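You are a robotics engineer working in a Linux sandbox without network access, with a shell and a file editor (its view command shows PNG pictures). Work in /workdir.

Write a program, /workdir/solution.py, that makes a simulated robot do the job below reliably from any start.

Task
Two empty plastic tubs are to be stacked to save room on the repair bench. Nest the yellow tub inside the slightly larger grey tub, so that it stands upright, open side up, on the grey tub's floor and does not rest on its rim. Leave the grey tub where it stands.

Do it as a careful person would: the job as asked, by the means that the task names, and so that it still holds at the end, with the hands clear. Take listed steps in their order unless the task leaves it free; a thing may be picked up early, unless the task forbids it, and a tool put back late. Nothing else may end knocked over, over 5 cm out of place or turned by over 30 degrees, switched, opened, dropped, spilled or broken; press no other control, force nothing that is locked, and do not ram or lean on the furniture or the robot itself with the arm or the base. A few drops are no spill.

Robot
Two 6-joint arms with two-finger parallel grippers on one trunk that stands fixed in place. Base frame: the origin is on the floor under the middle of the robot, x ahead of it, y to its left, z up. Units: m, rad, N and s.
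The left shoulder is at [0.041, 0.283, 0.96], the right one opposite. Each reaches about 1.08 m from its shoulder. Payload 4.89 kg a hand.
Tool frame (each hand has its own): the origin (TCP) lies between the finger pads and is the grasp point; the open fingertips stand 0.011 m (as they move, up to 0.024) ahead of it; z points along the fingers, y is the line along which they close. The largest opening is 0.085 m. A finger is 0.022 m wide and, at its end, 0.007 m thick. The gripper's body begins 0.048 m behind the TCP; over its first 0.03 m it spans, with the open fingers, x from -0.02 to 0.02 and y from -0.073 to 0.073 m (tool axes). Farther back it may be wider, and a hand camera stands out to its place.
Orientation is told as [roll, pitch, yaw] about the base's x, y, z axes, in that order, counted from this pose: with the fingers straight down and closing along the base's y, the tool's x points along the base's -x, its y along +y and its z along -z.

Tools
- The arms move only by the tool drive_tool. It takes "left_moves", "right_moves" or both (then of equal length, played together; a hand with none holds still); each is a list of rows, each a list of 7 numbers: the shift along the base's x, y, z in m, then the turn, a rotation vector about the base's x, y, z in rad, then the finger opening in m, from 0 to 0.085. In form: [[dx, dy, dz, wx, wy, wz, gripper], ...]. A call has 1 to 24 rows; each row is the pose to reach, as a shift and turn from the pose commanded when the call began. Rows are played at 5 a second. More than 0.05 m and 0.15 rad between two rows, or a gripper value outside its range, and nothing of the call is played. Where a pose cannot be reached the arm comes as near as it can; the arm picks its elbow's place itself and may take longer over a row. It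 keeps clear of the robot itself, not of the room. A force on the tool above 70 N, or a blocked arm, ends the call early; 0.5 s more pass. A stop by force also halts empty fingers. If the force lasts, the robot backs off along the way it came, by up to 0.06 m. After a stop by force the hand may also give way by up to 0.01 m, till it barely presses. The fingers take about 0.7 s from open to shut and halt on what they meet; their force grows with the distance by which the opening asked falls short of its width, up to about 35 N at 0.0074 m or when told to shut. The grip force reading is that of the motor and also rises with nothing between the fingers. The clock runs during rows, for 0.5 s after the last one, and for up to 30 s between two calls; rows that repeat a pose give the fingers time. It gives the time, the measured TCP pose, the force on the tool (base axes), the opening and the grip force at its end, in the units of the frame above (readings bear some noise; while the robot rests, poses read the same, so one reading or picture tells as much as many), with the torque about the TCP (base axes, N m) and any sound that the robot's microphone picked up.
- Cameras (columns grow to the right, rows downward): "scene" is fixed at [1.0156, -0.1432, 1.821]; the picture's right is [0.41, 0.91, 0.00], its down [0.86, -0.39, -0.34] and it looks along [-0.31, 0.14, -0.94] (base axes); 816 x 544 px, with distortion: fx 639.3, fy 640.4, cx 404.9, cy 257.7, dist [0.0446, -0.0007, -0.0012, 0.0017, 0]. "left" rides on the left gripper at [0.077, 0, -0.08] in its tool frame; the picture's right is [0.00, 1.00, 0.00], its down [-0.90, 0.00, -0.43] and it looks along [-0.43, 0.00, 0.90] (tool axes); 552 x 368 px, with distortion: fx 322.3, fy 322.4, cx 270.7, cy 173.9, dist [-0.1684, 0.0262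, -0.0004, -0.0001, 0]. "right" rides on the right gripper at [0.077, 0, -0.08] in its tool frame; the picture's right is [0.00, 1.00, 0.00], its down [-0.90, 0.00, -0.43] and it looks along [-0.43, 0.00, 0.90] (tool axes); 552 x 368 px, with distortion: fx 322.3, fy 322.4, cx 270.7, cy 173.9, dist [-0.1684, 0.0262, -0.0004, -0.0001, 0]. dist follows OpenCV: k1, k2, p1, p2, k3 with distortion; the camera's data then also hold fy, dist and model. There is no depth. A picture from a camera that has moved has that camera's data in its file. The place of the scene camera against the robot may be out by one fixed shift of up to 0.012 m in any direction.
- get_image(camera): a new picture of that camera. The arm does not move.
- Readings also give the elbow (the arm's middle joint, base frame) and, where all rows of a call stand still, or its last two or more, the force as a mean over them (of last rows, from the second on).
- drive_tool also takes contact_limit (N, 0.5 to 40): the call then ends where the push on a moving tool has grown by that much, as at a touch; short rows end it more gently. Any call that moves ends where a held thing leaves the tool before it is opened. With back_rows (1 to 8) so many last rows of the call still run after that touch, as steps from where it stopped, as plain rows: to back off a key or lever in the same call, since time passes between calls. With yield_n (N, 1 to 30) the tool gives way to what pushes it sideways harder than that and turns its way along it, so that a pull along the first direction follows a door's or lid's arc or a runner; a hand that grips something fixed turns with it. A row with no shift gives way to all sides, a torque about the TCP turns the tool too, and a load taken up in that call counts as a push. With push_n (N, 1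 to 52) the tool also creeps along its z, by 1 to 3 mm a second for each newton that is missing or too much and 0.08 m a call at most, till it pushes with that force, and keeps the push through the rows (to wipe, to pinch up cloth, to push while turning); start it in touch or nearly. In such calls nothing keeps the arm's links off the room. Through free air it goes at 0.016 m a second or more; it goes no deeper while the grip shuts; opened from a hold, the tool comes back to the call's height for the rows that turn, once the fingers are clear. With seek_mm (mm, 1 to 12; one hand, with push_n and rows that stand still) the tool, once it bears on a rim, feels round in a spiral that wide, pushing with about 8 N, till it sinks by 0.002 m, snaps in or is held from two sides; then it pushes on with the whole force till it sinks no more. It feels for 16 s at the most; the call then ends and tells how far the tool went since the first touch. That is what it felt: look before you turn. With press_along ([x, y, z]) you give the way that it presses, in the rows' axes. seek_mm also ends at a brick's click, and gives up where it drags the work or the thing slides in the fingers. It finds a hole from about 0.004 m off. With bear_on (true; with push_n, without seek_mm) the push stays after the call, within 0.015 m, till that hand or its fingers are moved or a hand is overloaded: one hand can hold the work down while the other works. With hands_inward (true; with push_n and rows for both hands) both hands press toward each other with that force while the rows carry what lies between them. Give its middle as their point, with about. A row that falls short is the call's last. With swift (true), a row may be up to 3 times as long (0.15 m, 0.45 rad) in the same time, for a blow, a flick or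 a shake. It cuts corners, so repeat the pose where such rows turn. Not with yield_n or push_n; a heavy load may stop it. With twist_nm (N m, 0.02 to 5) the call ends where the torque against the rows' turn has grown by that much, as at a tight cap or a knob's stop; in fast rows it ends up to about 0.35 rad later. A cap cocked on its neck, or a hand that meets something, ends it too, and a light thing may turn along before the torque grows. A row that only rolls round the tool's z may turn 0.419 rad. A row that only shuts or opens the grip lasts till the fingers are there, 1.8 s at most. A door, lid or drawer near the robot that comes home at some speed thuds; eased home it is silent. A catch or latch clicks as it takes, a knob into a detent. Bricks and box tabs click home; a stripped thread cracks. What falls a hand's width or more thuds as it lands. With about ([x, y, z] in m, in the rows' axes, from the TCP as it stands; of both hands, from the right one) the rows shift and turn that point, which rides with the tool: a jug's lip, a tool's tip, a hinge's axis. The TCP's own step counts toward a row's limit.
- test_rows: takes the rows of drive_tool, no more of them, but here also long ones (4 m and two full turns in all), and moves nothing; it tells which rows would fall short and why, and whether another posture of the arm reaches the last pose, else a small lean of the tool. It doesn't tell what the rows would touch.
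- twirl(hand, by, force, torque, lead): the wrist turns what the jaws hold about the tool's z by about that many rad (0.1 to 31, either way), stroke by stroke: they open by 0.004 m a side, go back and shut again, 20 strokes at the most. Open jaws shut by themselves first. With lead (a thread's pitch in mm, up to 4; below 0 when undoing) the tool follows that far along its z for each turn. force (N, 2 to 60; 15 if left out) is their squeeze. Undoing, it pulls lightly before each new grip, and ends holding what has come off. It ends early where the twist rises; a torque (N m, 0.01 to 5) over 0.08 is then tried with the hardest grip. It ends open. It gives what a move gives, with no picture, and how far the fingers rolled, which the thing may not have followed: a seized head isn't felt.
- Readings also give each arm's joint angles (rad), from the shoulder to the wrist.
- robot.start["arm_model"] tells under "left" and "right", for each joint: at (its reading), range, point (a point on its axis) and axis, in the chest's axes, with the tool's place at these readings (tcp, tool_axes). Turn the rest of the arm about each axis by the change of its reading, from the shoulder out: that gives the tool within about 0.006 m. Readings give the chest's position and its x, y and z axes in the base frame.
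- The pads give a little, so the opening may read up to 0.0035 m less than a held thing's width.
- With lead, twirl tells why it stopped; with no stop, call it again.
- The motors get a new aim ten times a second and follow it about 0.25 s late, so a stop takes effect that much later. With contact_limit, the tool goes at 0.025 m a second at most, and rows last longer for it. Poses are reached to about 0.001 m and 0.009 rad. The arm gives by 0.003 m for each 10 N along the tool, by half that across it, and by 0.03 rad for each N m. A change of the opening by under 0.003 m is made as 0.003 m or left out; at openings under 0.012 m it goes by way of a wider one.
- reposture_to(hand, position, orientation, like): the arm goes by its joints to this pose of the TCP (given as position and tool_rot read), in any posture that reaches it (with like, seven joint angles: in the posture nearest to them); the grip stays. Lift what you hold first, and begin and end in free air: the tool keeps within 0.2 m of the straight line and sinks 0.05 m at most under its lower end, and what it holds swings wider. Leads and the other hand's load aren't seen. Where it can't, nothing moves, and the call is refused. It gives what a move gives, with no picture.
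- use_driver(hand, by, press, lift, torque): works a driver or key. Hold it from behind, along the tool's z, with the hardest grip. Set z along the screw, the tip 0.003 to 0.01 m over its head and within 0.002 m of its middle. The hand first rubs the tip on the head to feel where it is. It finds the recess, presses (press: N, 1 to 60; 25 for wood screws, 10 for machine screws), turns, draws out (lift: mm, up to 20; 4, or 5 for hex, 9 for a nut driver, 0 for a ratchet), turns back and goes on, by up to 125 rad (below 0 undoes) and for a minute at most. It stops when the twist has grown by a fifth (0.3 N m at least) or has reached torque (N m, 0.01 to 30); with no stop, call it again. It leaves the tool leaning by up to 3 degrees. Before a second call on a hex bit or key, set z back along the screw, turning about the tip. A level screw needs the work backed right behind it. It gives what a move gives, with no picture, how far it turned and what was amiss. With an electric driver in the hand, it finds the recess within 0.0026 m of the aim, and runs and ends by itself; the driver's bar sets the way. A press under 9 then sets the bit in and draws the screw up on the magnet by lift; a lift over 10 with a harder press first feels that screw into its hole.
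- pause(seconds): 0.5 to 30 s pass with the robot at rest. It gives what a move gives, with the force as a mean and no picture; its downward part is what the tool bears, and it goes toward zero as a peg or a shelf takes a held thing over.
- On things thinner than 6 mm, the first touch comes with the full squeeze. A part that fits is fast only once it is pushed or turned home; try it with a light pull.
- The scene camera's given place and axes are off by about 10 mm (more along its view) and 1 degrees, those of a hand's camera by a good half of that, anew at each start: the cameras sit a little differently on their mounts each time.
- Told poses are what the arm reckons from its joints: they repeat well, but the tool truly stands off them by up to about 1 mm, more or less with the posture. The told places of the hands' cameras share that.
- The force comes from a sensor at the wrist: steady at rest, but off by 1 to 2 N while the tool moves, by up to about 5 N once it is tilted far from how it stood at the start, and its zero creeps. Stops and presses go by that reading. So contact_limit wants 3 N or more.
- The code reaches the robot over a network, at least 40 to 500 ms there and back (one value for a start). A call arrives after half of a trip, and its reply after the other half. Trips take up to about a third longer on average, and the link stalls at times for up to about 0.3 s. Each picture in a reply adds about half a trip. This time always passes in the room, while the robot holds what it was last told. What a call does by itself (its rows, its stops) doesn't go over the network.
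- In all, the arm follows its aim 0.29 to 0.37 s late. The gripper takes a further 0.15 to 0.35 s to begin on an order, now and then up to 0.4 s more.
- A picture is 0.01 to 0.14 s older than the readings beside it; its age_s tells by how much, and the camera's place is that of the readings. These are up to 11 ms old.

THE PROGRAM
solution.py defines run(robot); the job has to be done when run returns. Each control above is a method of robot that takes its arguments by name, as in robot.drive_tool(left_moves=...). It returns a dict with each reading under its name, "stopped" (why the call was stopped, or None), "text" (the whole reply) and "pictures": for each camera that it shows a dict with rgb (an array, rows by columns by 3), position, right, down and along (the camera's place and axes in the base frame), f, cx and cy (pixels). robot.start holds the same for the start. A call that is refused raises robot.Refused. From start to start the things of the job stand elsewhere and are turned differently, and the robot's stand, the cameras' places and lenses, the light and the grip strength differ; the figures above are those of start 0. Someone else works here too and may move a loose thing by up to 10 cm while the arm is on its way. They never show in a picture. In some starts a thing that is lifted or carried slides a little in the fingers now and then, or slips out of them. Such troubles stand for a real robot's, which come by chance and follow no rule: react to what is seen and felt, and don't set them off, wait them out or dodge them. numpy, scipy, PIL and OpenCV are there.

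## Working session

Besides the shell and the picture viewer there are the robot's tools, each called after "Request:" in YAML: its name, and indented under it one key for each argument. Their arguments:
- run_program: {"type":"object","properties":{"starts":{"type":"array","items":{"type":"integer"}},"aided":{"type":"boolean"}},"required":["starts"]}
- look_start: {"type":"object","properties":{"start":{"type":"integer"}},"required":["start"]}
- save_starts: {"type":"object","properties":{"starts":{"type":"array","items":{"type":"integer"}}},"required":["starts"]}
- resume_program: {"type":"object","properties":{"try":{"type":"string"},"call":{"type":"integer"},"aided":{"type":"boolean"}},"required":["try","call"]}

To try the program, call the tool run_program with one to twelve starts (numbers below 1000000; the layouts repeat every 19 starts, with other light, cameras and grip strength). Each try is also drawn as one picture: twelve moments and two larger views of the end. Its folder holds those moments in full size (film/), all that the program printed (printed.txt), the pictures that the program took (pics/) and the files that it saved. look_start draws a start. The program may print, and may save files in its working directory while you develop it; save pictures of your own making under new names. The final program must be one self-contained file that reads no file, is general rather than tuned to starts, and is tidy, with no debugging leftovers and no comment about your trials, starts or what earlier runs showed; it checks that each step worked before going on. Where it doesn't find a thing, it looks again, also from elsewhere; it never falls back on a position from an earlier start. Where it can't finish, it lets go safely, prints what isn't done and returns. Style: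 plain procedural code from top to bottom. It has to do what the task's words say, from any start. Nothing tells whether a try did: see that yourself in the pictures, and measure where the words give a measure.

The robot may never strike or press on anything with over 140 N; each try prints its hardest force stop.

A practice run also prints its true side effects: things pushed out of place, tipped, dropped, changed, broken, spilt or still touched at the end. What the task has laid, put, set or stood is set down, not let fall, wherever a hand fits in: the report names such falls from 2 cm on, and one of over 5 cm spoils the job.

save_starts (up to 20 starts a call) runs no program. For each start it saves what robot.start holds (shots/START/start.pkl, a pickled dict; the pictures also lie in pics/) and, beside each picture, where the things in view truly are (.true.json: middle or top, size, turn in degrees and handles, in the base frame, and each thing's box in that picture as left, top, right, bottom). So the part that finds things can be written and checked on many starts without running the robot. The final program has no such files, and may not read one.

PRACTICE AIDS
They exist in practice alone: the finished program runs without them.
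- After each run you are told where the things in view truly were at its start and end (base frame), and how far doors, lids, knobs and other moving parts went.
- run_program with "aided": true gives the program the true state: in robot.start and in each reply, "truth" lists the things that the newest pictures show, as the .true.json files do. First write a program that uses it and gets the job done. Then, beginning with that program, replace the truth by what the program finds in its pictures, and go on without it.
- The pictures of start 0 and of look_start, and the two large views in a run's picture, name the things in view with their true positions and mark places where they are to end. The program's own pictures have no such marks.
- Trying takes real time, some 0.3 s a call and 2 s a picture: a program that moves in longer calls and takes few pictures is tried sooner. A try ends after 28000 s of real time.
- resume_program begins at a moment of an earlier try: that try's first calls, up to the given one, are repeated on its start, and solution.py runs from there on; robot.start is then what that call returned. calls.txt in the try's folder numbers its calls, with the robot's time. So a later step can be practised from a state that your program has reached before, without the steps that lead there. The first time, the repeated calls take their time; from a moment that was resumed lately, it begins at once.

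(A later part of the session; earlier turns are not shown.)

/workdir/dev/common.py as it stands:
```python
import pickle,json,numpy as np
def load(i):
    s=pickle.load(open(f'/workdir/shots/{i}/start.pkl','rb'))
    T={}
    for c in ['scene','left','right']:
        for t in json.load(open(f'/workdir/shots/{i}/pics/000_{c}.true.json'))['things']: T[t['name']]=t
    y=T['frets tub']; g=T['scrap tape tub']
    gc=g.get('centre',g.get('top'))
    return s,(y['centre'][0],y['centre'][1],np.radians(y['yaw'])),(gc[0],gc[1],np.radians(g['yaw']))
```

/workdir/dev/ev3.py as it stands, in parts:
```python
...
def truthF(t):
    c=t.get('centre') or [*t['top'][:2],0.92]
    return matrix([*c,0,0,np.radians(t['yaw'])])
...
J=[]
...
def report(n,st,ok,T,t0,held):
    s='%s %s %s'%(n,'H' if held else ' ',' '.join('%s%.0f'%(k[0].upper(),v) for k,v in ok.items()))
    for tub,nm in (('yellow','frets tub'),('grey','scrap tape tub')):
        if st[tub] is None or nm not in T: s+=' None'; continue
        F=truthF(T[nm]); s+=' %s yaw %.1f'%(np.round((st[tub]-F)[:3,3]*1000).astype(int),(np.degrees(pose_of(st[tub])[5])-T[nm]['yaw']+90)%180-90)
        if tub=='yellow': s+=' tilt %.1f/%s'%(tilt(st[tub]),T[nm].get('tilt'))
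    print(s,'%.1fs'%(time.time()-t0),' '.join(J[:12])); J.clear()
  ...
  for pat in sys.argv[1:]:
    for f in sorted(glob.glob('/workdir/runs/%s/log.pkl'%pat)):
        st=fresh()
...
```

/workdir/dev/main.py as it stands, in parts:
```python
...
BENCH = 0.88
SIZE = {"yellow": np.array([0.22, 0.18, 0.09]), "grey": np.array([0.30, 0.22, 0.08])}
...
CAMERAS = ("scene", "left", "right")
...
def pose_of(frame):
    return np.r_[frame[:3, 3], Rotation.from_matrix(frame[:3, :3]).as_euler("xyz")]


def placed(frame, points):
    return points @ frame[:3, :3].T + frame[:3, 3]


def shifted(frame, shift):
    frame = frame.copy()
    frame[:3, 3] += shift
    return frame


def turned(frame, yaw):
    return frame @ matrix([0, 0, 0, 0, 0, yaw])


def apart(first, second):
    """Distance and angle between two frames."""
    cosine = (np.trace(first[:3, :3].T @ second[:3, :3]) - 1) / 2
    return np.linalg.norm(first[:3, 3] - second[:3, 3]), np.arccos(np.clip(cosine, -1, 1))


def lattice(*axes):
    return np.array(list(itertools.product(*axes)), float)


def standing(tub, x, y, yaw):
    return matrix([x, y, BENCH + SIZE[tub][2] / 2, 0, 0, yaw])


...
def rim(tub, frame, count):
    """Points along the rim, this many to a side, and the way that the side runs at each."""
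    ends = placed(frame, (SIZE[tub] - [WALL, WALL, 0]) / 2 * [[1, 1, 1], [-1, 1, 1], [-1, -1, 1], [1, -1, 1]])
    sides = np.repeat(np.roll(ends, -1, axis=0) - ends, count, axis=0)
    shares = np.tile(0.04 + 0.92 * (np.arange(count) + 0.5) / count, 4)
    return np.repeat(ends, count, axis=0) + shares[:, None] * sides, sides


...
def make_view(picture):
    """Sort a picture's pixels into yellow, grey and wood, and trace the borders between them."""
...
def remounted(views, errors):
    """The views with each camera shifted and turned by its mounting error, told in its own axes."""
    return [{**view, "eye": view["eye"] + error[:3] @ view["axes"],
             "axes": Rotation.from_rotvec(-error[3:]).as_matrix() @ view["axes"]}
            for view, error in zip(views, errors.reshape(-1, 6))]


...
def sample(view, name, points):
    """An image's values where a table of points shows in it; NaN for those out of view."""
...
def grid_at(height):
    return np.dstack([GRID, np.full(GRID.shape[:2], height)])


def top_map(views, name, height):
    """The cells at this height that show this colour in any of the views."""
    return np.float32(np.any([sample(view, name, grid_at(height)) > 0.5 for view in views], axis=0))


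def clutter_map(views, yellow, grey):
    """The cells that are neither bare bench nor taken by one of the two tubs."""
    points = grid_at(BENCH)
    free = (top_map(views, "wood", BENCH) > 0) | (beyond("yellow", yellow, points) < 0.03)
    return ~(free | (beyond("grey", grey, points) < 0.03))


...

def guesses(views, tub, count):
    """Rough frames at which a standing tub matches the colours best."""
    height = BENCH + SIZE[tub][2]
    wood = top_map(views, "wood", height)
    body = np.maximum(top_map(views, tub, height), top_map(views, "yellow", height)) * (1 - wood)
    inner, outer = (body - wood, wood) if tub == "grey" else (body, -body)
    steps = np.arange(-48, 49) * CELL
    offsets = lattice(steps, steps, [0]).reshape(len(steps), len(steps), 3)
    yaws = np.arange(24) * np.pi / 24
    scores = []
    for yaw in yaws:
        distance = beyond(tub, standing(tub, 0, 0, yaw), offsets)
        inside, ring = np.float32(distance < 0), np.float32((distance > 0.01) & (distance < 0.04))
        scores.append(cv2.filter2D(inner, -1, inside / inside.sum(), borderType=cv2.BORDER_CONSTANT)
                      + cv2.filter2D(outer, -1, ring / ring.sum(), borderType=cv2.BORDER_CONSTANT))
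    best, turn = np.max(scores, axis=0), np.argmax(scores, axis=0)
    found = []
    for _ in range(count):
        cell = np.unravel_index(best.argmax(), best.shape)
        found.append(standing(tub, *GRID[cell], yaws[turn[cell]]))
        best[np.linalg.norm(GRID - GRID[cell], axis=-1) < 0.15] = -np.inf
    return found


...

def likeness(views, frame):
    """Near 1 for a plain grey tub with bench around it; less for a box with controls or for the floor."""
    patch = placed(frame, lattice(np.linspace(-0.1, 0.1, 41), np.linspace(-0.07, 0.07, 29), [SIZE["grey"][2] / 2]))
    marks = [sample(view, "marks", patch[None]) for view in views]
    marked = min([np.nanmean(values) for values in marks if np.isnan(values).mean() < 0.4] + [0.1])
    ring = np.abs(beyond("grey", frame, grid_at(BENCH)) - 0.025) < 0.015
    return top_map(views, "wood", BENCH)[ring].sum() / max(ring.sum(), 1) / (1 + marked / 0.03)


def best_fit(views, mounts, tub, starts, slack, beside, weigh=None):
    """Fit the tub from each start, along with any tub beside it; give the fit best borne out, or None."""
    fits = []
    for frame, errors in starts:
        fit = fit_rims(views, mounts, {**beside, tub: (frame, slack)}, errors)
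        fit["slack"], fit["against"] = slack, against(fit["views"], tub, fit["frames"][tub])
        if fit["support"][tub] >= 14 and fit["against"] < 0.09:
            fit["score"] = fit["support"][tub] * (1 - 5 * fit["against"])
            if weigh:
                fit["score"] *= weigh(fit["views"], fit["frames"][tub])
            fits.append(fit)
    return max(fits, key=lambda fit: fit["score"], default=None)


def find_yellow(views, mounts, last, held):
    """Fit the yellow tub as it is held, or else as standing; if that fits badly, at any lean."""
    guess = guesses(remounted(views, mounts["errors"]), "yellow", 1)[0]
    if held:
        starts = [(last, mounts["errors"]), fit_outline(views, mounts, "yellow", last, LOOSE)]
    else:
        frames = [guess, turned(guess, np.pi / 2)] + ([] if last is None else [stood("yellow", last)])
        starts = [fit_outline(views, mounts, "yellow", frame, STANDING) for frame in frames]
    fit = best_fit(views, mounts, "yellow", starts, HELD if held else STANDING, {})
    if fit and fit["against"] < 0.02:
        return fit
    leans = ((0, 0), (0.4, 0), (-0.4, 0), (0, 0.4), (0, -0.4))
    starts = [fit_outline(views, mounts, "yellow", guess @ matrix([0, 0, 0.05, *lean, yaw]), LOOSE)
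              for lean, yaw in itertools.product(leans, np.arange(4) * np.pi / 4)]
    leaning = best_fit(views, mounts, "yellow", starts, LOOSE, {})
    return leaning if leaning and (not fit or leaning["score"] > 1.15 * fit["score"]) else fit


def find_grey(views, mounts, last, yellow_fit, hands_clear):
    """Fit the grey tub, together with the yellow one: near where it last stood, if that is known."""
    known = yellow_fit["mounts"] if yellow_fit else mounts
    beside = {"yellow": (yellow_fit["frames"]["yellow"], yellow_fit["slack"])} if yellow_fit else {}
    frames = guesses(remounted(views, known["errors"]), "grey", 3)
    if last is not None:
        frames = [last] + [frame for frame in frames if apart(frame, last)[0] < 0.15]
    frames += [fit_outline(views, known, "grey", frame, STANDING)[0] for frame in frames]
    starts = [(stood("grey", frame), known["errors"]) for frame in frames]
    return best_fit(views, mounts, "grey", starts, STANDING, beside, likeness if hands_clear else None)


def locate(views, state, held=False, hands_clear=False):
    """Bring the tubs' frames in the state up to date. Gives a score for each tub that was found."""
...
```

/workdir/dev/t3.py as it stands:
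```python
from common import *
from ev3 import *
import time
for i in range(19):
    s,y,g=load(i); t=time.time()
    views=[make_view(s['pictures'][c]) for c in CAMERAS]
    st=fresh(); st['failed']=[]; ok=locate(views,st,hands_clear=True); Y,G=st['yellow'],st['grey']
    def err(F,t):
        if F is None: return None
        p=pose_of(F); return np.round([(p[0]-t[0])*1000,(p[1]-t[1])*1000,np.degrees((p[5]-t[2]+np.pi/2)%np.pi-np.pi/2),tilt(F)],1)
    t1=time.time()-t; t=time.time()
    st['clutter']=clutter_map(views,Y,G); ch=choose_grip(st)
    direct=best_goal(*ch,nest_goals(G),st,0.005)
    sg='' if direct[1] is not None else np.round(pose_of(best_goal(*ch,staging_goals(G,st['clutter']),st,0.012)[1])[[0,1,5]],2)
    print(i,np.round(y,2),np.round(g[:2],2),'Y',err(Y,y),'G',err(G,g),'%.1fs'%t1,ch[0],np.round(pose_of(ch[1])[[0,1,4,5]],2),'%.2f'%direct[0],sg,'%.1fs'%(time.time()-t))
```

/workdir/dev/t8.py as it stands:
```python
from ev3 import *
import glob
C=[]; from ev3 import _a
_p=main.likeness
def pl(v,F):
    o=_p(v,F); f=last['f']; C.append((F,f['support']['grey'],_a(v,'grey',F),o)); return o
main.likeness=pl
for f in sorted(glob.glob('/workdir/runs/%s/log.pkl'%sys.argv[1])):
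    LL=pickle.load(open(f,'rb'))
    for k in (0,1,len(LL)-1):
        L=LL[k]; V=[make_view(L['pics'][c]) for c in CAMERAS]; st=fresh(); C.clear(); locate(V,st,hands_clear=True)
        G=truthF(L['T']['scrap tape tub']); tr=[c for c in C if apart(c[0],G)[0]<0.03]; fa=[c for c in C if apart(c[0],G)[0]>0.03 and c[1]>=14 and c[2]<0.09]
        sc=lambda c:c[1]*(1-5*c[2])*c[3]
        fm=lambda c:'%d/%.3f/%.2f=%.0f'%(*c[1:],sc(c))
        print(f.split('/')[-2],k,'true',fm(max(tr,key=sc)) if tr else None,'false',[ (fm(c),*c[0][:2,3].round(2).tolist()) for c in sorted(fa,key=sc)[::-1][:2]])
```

```bash
cd /workdir/dev && python - <<'E'
s=open('main.py').read()
a=s.index('def likeness'); b=s.index('def best_fit')
s=s[:a]+'''def likeness(views, frame):
    """1 for a plain tub with bench on opposite sides; less for a box with controls or for the floor."""
    patch = placed(frame, lattice(np.linspace(-0.1, 0.1, 41), np.linspace(-0.07, 0.07, 29), [SIZE["grey"][2] / 2]))
    marks = [sample(view, "marks", patch[None]) for view in views]
    marked = min([np.nanmean(values) for values in marks if np.isnan(values).mean() < 0.4] + [0.1])
    ring = placed(frame, rim("grey", np.eye(4), 10)[0] * [1.2, 1.25, -1])
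    bench = np.any([sample(view, name, ring[None])[0] > 0.5 for view in views for name in ("wood", "yellow")], axis=0)
    flanked = np.mean(bench & np.roll(bench, len(bench) // 2))
    return min(0.2 + 3 * flanked, 1) / (1 + marked / 0.03)


'''+s[b:]
open('main.py','w').write(s)
s=open('t8.py').read()
s=s.replace("for k in (0,1,len(LL)-1):","for k in ((0,1,len(LL)-1) if '005' in f else (0,3)):")
open('t8.py','w').write(s)
E
(OMP_NUM_THREADS=1 python t8.py '005*' | cut -c1-110 > /tmp/a.txt & OMP_NUM_THREADS=1 python t8.py '00[67]*' | cut -c1-110 > /tmp/b.txt; wait); cat /tmp/a.txt /tmp/b.txt
```

```text
005_start0 0 true 28/0.000/1.00=28 false []
005_start0 1 true 53/0.000/1.00=53 false [('22/0.002/0.23=5', 0.87, 0.61), ('14/0.005/0.15=2', 0.87, 0.64)]
005_start0 9 true 51/0.000/1.00=51 false [('24/0.071/0.22=3', 0.87, 0.6), ('14/0.062/0.15=1', 0.86, 0.64)]
005_start1 0 true 32/0.000/1.00=32 false []
005_start1 1 true 56/0.000/1.00=56 false [('23/0.017/0.18=4', 0.87, 0.64), ('23/0.020/0.18=4', 0.87, 0.64)]
005_start1 6 true 58/0.000/1.00=58 false [('19/0.000/0.23=4', 0.87, 0.66), ('18/0.000/0.23=4', 0.87, 0.66)]
005_start11 0 true 32/0.000/1.00=32 false [('19/0.000/0.20=4', 0.46, -0.28)]
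005_start11 1 true 60/0.000/1.00=60 false [('30/0.000/0.12=3', 0.86, 0.6), ('29/0.000/0.12=3', 0.87, 0.6)]
005_start11 13 true 50/0.000/1.00=50 false [('17/0.000/0.05=1', 0.86, 0.58)]
005_start13 0 true 26/0.000/1.00=26 false []
005_start13 1 true 52/0.000/1.00=52 false [('22/0.008/0.08=2', 0.87, 0.6), ('21/0.003/0.08=2', 0.87, 0.6)]
005_start13 9 true 48/0.000/1.00=48 false [('20/0.002/0.20=4', 0.45, 0.02), ('17/0.002/0.22=4', 0.87, 0.6)]
005_start18 0 true 27/0.006/0.35=9 false [('16/0.004/0.26=4', 0.58, -0.12)]
005_start18 1 true 53/0.000/1.00=53 false [('27/0.001/0.24=7', 0.87, 0.7), ('27/0.001/0.24=6', 0.87, 0.7)]
005_start18 5 true 50/0.000/1.00=50 false [('18/0.000/0.23=4', 0.87, 0.71), ('23/0.000/0.12=3', 0.55, -0.12)]
005_start2 0 true 26/0.000/0.65=17 false []
005_start2 1 true 57/0.000/1.00=57 false [('23/0.005/0.12=3', 0.88, 0.64), ('26/0.000/0.08=2', 0.88, 0.64)]
005_start2 10 true 44/0.000/1.00=44 false [('17/0.000/0.35=6', 0.45, -0.32)]
005_start3 0 true 33/0.000/1.00=33 false [('15/0.004/0.09=1', 0.43, -0.32), ('14/0.004/0.09=1', 0.42, -0.33)]
005_start3 1 true 56/0.000/1.00=56 false [('16/0.000/0.20=3', 0.47, 0.27), ('15/0.000/0.20=3', 0.47, 0.27)]
005_start3 9 true 55/0.002/1.00=54 false [('24/0.041/0.50=10', 0.49, -0.31), ('14/0.005/0.58=8', 0.45, -0.32)]
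005_start4 0 true 23/0.001/1.00=23 false [('23/0.016/0.23=5', 0.87, 0.62), ('23/0.021/0.23=5', 0.87, 0.62)]
005_start4 1 true 52/0.000/1.00=52 false [('34/0.033/0.23=7', 0.88, 0.65), ('33/0.029/0.23=7', 0.88, 0.65)]
005_start4 9 true 51/0.009/1.00=49 false [('27/0.014/0.23=6', 0.87, 0.6), ('27/0.017/0.23=6', 0.86, 0.6)]
005_start6 0 true 44/0.000/1.00=44 false [('14/0.000/0.16=2', 0.52, -0.11)]
005_start6 1 true 57/0.000/1.00=57 false [('16/0.017/0.23=3', 0.88, 0.69), ('16/0.024/0.23=3', 0.88, 0.7)]
005_start6 5 true 53/0.000/1.00=53 false []
005_start7 0 true 32/0.000/1.00=32 false [('22/0.000/0.23=5', 0.87, 0.63), ('22/0.000/0.23=5', 0.87, 0.63)]
005_start7 1 true 59/0.000/1.00=59 false [('21/0.075/1.00=13', 0.66, 0.35), ('36/0.028/0.23=7', 0.87, 0.65)]
005_start7 14 true 55/0.001/1.00=55 false [('24/0.000/0.23=6', 0.87, 0.63), ('24/0.000/0.23=6', 0.87, 0.63)]
005_start8 0 true 33/0.001/1.00=33 false [('21/0.000/0.17=3', 0.46, 0.11), ('17/0.000/0.20=3', 0.46, -0.08)]
005_start8 1 true 58/0.001/1.00=58 false [('14/0.000/0.05=1', 0.93, 0.71)]
005_start8 5 true 55/0.000/1.00=55 false [('17/0.004/0.65=11', 0.52, -0.31), ('22/0.001/0.20=4', 0.53, 0.1)]
005_start9 0 true 31/0.000/1.00=31 false [('17/0.030/0.16=2', 0.47, -0.38), ('17/0.000/0.11=2', 0.45, -0.36)]
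005_start9 1 true 58/0.000/1.00=58 false [('29/0.078/1.00=18', 0.83, -0.25), ('24/0.001/0.20=5', 0.52, -0.23)]
005_start9 7 true 55/0.000/1.00=55 false [('20/0.001/0.20=4', 0.52, -0.01), ('16/0.001/0.20=3', 0.52, 0.05)]
006_start1 0 true 32/0.000/1.00=32 false []
006_start1 3 true 36/0.003/1.00=36 false [('23/0.037/0.23=4', 0.86, 0.65), ('19/0.054/0.23=3', 0.88, 0.67)]
006_start10 0 true 39/0.000/1.00=39 false [('22/0.000/0.22=5', 0.54, -0.17), ('14/0.049/0.22=2', 0.7, -0.01)]
006_start10 3 true 47/0.000/1.00=47 false [('20/0.000/0.11=2', 0.52, -0.18)]
006_start5 0 true 25/0.000/1.00=25 false []
006_start5 3 true 48/0.001/1.00=48 false []
006_start6 0 true 44/0.000/1.00=44 false [('14/0.000/0.16=2', 0.52, -0.11)]
006_start6 3 true None false [('25/0.014/1.00=23', 0.76, 0.04), ('16/0.016/0.23=3', 0.88, 0.7)]
006_start8 0 true 33/0.001/1.00=33 false [('21/0.000/0.17=3', 0.46, 0.11), ('17/0.000/0.20=3', 0.46, -0.08)]
006_start8 3 true 50/0.000/1.00=50 false [('28/0.004/1.00=27', 0.83, -0.19), ('14/0.011/1.00=13', 0.82, -0.06)
006_start9 0 true 31/0.000/1.00=31 false [('17/0.030/0.16=2', 0.47, -0.38), ('17/0.000/0.11=2', 0.45, -0.36)]
006_start9 3 true 50/0.001/1.00=50 false [('20/0.001/0.35=7', 0.52, -0.21), ('19/0.001/0.35=7', 0.52, -0.21)]
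007_start12 0 true 41/0.000/1.00=41 false []
007_start12 3 true 52/0.001/1.00=52 false [('19/0.022/1.00=17', 0.87, -0.07), ('17/0.052/1.00=13', 0.89, -0.06
007_start14 0 true 31/0.000/1.00=31 false [('15/0.037/0.52=6', 0.79, 0.01), ('15/0.000/0.05=1', 0.48, 0.24)]
007_start14 3 true 50/0.000/1.00=50 false []
007_start15 0 true 34/0.000/1.00=34 false [('17/0.003/0.05=1', 0.42, -0.3), ('15/0.003/0.05=1', 0.42, -0.32)]
007_start15 3 true 36/0.000/1.00=36 false [('15/0.025/0.20=3', 0.49, -0.3)]
007_start16 0 true 33/0.000/1.00=33 false []
007_start16 3 true 57/0.000/1.00=57 false [('17/0.056/1.00=12', 0.77, -0.04)]
007_start17 0 true 39/0.000/1.00=39 false [('17/0.000/0.14=2', 0.54, -0.22)]
007_start17 3 true 35/0.001/1.00=35 false []
007_start18 0 true 27/0.006/0.35=9 false [('16/0.004/0.26=4', 0.58, -0.12)]
007_start18 3 true 50/0.000/1.00=50 false [('23/0.002/1.00=23', 0.74, 0.04), ('24/0.002/0.23=5', 0.87, 0.7)]
```

```bash
cd /workdir/dev && python - <<'E'
s=open('main.py').read()
a=s.index('def guesses'); b=s.index('    steps = np.arange(-48, 49)')
s=s[:a]+'''def guesses(views, tub, own, around, count):
    """Rough frames at which a standing tub best covers its own colours, with the others around it."""
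    outer = top_map(views, around, BENCH + SIZE[tub][2])
    inner = top_map(views, own, BENCH + SIZE[tub][2]) & ~outer
    votes = np.float32(inner) - outer
'''+s[b:]
s=s.replace('''        scores.append(cv2.filter2D(inner, -1, inside / inside.sum(), borderType=cv2.BORDER_CONSTANT)
                      + cv2.filter2D(outer, -1, ring / ring.sum(), borderType=cv2.BORDER_CONSTANT))
''','''        template = inside / inside.sum() - 0.7 * ring / ring.sum()
        scores.append(cv2.filter2D(votes, -1, template, borderType=cv2.BORDER_CONSTANT))
''')
s=s.replace('''def top_map(views, name, height):
    """The cells at this height that show this colour in any of the views."""
    return np.float32(np.any([sample(view, name, grid_at(height)) > 0.5 for view in views], axis=0))
''','''def shows(views, colours, points):
    """Which of a table of points show one of these colours in any of the views."""
    return np.any([sample(view, colour, points) > 0.5 for view in views for colour in colours], axis=0)
''')
s=s.replace('''    outer = top_map(views, around, BENCH + SIZE[tub][2])
    inner = top_map(views, own, BENCH + SIZE[tub][2]) & ~outer
    votes = np.float32(inner) - outer
''','''    cells = grid_at(BENCH + SIZE[tub][2])
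    votes = np.float32(np.where(shows(views, around, cells), -1, shows(views, own, cells)))
''')
s=s.replace('''(top_map(views, "wood", BENCH) > 0) |''','''shows(views, ["wood"], points) |''')
s=s.replace('''    bench = np.any([sample(view, name, ring[None])[0] > 0.5 for view in views for name in ("wood", "yellow")], axis=0)
''','''    bench = shows(views, ["wood", "yellow"], ring[None])[0]
''')
s=s.replace('''guesses(remounted(views, mounts["errors"]), "yellow", 1)[0]''','''guesses(remounted(views, mounts["errors"]), "yellow", ["yellow"], ["wood"], 1)[0]''')
s=s.replace('''    frames = guesses(remounted(views, known["errors"]), "grey", 3)
''','''    seen = remounted(views, known["errors"])
    frames = (guesses(seen, "grey", ["grey"], ["wood", "yellow"], 3)
              + guesses(seen, "grey", ["grey", "yellow"], ["wood"], 2))
''')
open('main.py','w').write(s)
E
cat > t9.py <<'E'
# tubs displaced by 10 cm since the last look
from ev3 import *
import glob
rng=np.random.default_rng(1); n=bad=0
for f in sorted(glob.glob('/workdir/runs/%s/log.pkl'%sys.argv[1])):
    LL=pickle.load(open(f,'rb'))
    for k,L in enumerate(LL[:6]):
        if k==0 or L['y'] is None: continue
        V=[make_view(L['pics'][c]) for c in CAMERAS]
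        Y=truthF(L['T']['frets tub']); G=truthF(L['T']['scrap tape tub'])
        st=dict(yellow=L['y'],grey=G,mounts=L['mounts'])
        a=rng.uniform(0,7); d=rng.uniform(0.04,0.1)
        st['grey']=turned(shifted(G,[d*np.cos(a),d*np.sin(a),0]),rng.uniform(-0.3,0.3))
        if not L['held']:
            a=rng.uniform(0,7); st['yellow']=turned(shifted(L['y'],[d*np.cos(a),d*np.sin(a),0]),rng.uniform(-0.3,0.3))
        t0=time.time(); J.clear(); ok=locate(V,st,L['held'],L.get('clear',k<2)); n+=1
        if len(ok)<2 or apart(st['yellow'],Y)[0]>0.012 or apart(st['grey'],G)[0]>0.012 or abs(np.sin(pose_of(st['grey'])[5]-pose_of(G)[5]))>0.05:
            bad+=1; J[:]=[j for j in J if j[0]=='g']; report(f.split('/')[-2]+':%d%s'%(k,'c' if L.get('clear',k<2) else ''),st,ok,L['T'],t0,L['held'])
print(bad,n)
E
(OMP_NUM_THREADS=1 python t9.py '005*' | cut -c1-230 > /tmp/a.txt & OMP_NUM_THREADS=1 python t9.py '00[67]*' | cut -c1-230 > /tmp/b.txt; wait); cat /tmp/a.txt /tmp/b.txt
```

```text
005_start2:1c   Y48 G57 [ 10 -11  -1] yaw -0.0 tilt 0.0/0 [  9 -10   0] yaw -0.3 1.8s g19/0.361 g57/0.000 g57/0.000 g57/0.000 g57/0.000 g57/0.000
1 60
0 54
```

```bash
cd /workdir/dev && (OMP_NUM_THREADS=1 python t8.py '00[567]*' | cut -c1-110 > /tmp/a.txt & (OMP_NUM_THREADS=1 python t3.py | cut -c1-120;  OMP_NUM_THREADS=1 python ev4.py | cut -c1-100) > /tmp/b.txt; wait); python - <<'E'
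import re
for l in open('/tmp/a.txt'):
    v=[int(x) for x in re.findall(r'=(\d+)',l)]
    if 'None' in l or v[0]<25 or (len(v)>1 and v[1]>0.45*v[0]): print(l.rstrip())
E
cat /tmp/b.txt
```

```text
005_start18 0 true 32/0.000/0.20=6 false [('26/0.005/0.20=5', 0.67, -0.12), ('16/0.004/0.27=4', 0.58, -0.12)]
005_start2 0 true 26/0.000/0.65=17 false [('16/0.000/0.17=3', 0.46, -0.17), ('16/0.000/0.17=3', 0.46, -0.18)]
005_start4 0 true 23/0.001/1.00=23 false [('23/0.016/0.23=5', 0.87, 0.62), ('23/0.016/0.23=5', 0.87, 0.62)]
007_start18 0 true 32/0.000/0.20=6 false [('26/0.005/0.20=5', 0.67, -0.12), ('16/0.004/0.27=4', 0.58, -0.12)]
0 [ 0.91  0.11 -0.49] [ 0.87 -0.22] Y [-2.9 -1.9 -0.6  0. ] G [-6.2 -3.4 -0.9  0. ] 2.1s left [0.11 0.   0.   1.57] inf 
1 [0.78 0.25 2.62] [ 0.82 -0.1 ] Y [ 2.9 -6.7 -0.6  0. ] G [ 3.3 -9.5 -0.7  0. ] 2.1s left [ 0.11  0.    0.25 -1.57] 0.5
2 [ 0.8   0.31 -1.27] [ 0.82 -0.22] Y [11.8  4.7  0.8  0. ] G [12.5  4.5  0.1  0. ] 2.0s left [0.   0.09 0.   3.14] inf 
3 [0.91 0.08 2.46] [ 0.82 -0.31] Y [-5.4 -1.5 -0.3  0. ] G [-2.3 -3.4 -0.   0. ] 2.0s left [0.11 0.   0.   1.57] inf [ 0
4 [ 0.92  0.28 -1.61] [ 0.86 -0.17] Y [ 5.1  0.7 -0.1  0. ] G [ 5.9  3.5 -0.5  0. ] 1.9s left [0.   0.09 0.   3.14] inf 
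5 [0.88 0.08 2.39] [ 0.82 -0.25] Y [-2.1 -2.5 -0.   0. ] G [ 1.5 -3.   0.2  0. ] 2.1s right [0.11 0.   0.44 1.57] 0.56  
6 [ 0.75  0.2  -1.5 ] [ 0.69 -0.12] Y [0.2 1.8 0.1 0. ] G [ 0.4  2.5 -0.2  0. ] 2.2s left [ 0.11  0.    0.   -1.57] 0.77
7 [0.7  0.35 0.38] [ 0.82 -0.13] Y [1.4 2.8 0.2 0. ] G [ 1.4  1.9 -0.2  0. ] 2.1s left [-0.11  0.    0.25  1.57] 0.61  0
8 [0.78 0.1  0.68] [ 0.87 -0.22] Y [ 1.2  3.1 -0.7  0. ] G [-1.   2.6 -0.4  0. ] 2.0s right [-0.11  0.    0.   -1.57] 0.
9 [ 0.82 -0.01  3.02] [ 0.87 -0.29] Y [-0.9  4.1  0.1  0. ] G [-1.9  3.6 -0.2  0. ] 2.3s right [-0.11  0.    0.    1.57]
10 [0.71 0.08 0.03] [ 0.68 -0.17] Y [-2.  -3.1  0.5  0. ] G [-0.7 -2.9  0.1  0. ] 2.2s left [-0.11  0.    0.   -1.57] 0.
11 [0.75 0.25 3.  ] [ 0.82 -0.27] Y [ 1.3 -1.   0.5  0. ] G [ 2.4  2.8 -0.1  0. ] 2.1s right [-0.11  0.    0.44 -1.57] 0
12 [ 0.86  0.07 -0.63] [ 0.78 -0.22] Y [-3.5 -2.1  0.   0. ] G [-2.7 -2.   0.   0. ] 2.1s right [0.11 0.   0.44 1.57] 0.
13 [ 0.95  0.14 -1.48] [ 0.82 -0.28] Y [ 6.9  0.5 -1.1  0. ] G [ 1.9  1.6 -0.5  0. ] 2.0s left [ 0.    0.09  0.44 -0.  ]
14 [0.79 0.07 3.05] [ 0.87 -0.16] Y [  0.8 -11.2   0.1   0. ] G [  1.1 -10.8  -0.1   0. ] 1.9s right [-0.11  0.    0.   
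15 [ 0.89 -0.02 -1.78] [ 0.82 -0.28] Y [1.4 0.3 0.5 0. ] G [-0.7  1.8  0.2  0. ] 1.9s right [-0.11  0.    0.25  1.57] 0.
16 [ 0.75  0.15 -2.71] [ 0.82 -0.24] Y [ 1.1 -2.5 -0.7  0. ] G [ 0.4 -6.3 -0.   0. ] 2.0s right [-0.11  0.    0.    1.57
17 [0.72 0.08 1.17] [ 0.69 -0.22] Y [-3.2 -4.2 -0.2  0. ] G [-2.7 -4.8  0.2  0. ] 2.0s right [0.11 0.   0.   1.57] 0.70 
18 [ 0.8   0.36 -2.69] [ 0.71 -0.12] Y [1.3 0.7 0.7 0. ] G [ 3.3 -1.   0.2  0. ] 2.0s left [-0.11  0.    0.   -1.57] 0.6
004_start10:1/1   Y59 G53 [ 9 -4  1] yaw 0.2 tilt 0.0/0 [ 9 -5  2] yaw -0.1 2.0s y60/0.002 y32/0.181
004_start10:1/2   Y59 G54 [ 4 -1 -1] yaw -0.0 tilt 0.0/0 [ 4 -2  1] yaw -0.2 2.0s y60/0.002 y30/0.18
004_start5:1/2   Y58 G53 [ 6 -1  0] yaw -0.6 tilt 0.0/0 [ 5 -3  0] yaw -0.3 2.1s y59/0.002 y27/0.248
004_start5:5/1   Y48 G44 [10  7 -2] yaw 0.3 tilt 0.0/0 [10  7  0] yaw 0.5 2.2s y52/0.014 y18/0.334 g
005_start13:9/1   Y47 G42 [-5 -2 -1] yaw -0.3 tilt 0.0/0 [-5 -3  1] yaw -0.3 1.9s y51/0.014 y32/0.14
005_start18:5/1   Y60 G51 [-5 -4  2] yaw -1.0 tilt 0.0/0 [-5 -4  2] yaw -0.6 2.2s y34/0.177 y60/0.00
005_start18:5/2   Y55 G49 [ 7 -3 -2] yaw 0.4 tilt 0.0/0 [ 7 -3 -1] yaw 0.4 2.3s y59/0.014 y30/0.158 
005_start2:1/1   Y49 G55 [ 0 -4  1] yaw 0.1 tilt 0.0/0 [ 0 -3  1] yaw -0.2 2.2s y50/0.005 y24/0.372 
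005_start4:1/2   Y50 G52 [0 5 0] yaw 0.6 tilt 0.0/0 [ 0  3 -1] yaw 0.2 2.0s y55/0.017 y22/0.199 g25/
005_start6:1/2   Y55 G57 [-2  4  2] yaw -0.7 tilt 0.0/0 [-1  2  1] yaw 0.0 2.0s y58/0.010 y26/0.242 
005_start6:5/1   Y60 G47 [ 9 -2 -2] yaw -0.6 tilt 0.0/0 [ 9 -3 -1] yaw -0.5 2.0s y60/0.001 y34/0.200
005_start7:14/2   Y57 G55 [0 7 0] yaw -0.3 tilt 0.0/0 [0 7 1] yaw 0.0 2.0s y60/0.011 y35/0.214 g21/0
005_start8:1/1   Y55 G59 [2 2 0] yaw -0.2 tilt 0.0/0 [2 2 0] yaw -0.1 2.1s y55/0.000 y23/0.156 g59/0
bad 13 of 84 support 96.79761904761905 182s
```

```bash
cd /workdir/dev && python show.py 005_start18:0 005_start2:0 | cut -c1-150
```

```text
005_start18:0   Y31 G32 [ 1  1 -1] yaw 0.7 tilt 0.0/0 [ 3 -1 -1] yaw 0.2 2.1s y31/0.000 y16/0.129 g32/0.000 g16/0.004 g9/0.051 g32/0.000 g9/0.206 g31/
005_start2:0   Y29 G26 [12  5 -4] yaw 0.8 tilt 0.0/0 [13  5  0] yaw 0.1 1.9s y31/0.012 y13/0.194 g26/0.000 g13/0.015 g16/0.000 g26/0.000 g19/0.179 g26
```

View /tmp/s.png

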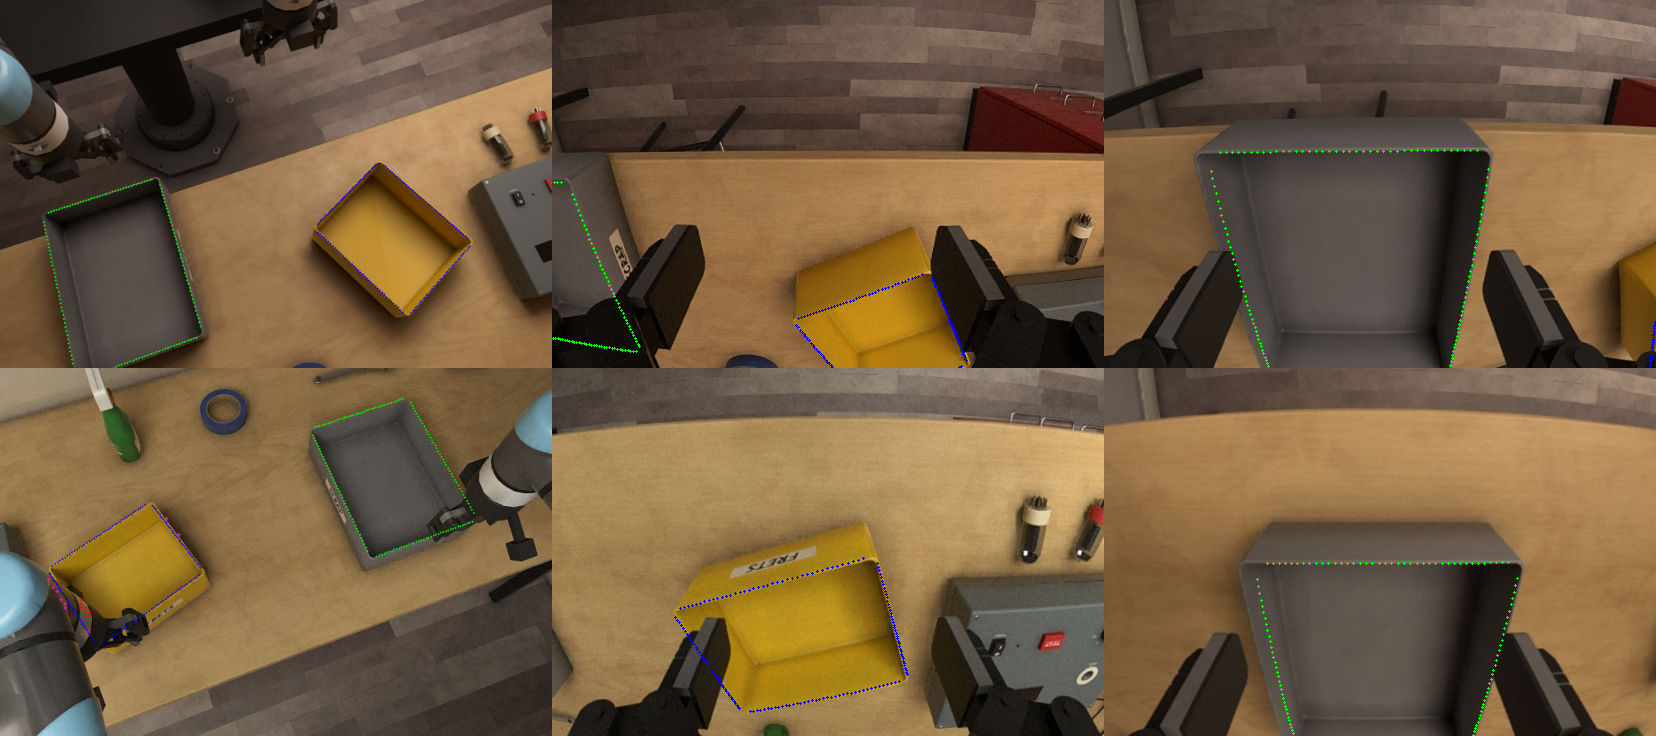

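```bash
cd /workdir/dev && python - <<'E'
s=open('main.py').read()
s=s.replace('''    ring = placed(frame, rim("grey", np.eye(4), 10)[0] * [1.2, 1.25, -1])
    bench = shows(views, ["wood", "yellow"], ring[None])[0]
''','''    rings = placed(frame, rim("grey", np.eye(4), 10)[0] * [[[1.2, 1.25, -1]], [[1.2, 1.25, 1]]])
    bench = shows(views, ["wood", "yellow"], rings).any(axis=0)
''')
open('main.py','w').write(s)
E
cat > hint.py <<'E'

# ======== practice: wrong first guesses ========
_survey = survey
_H = {"done": False}
def survey(robot, state):
    if not _H["done"]:
        _H["done"] = True
        y = state["yellow"][:2, 3]
        k = min({(0.8, 0.36): 0, (0.8, 0.31): 1, (0.95, 0.14): 2, (0.91, 0.08): 3}.items(), key=lambda kv: np.hypot(*(y - kv[0])))[1]
        state["grey"] = [standing("grey", 0.87, 0.68, 0), standing("grey", 0.46, -0.17, 0), None, standing("grey", 0.87, 0.64, 0)][k]
        if k == 2: state["yellow"] = None
    return _survey(robot, state)
E
cat main.py wrap.py hint.py > ../solution.py; OMP_NUM_THREADS=1 python t8.py '005_start1[18]' | cut -c1-110
```

```text
005_start11 0 true 32/0.000/1.00=32 false []
005_start11 1 true 60/0.000/1.00=60 false [('28/0.000/0.23=6', 0.86, 0.6), ('28/0.000/0.23=6', 0.86, 0.6)]
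005_start11 13 true 50/0.000/1.00=50 false [('16/0.000/0.15=2', 0.87, 0.58), ('16/0.000/0.15=2', 0.87, 0.58)]
005_start18 0 true 32/0.000/1.00=32 false [('26/0.005/1.00=25', 0.67, -0.12), ('16/0.004/0.38=6', 0.58, -0.12)
005_start18 1 true 53/0.000/1.00=53 false [('27/0.001/0.24=7', 0.87, 0.7), ('27/0.001/0.24=7', 0.87, 0.7)]
005_start18 5 true 51/0.000/1.00=51 false [('17/0.000/0.23=4', 0.87, 0.7), ('17/0.000/0.23=4', 0.87, 0.7)]
```

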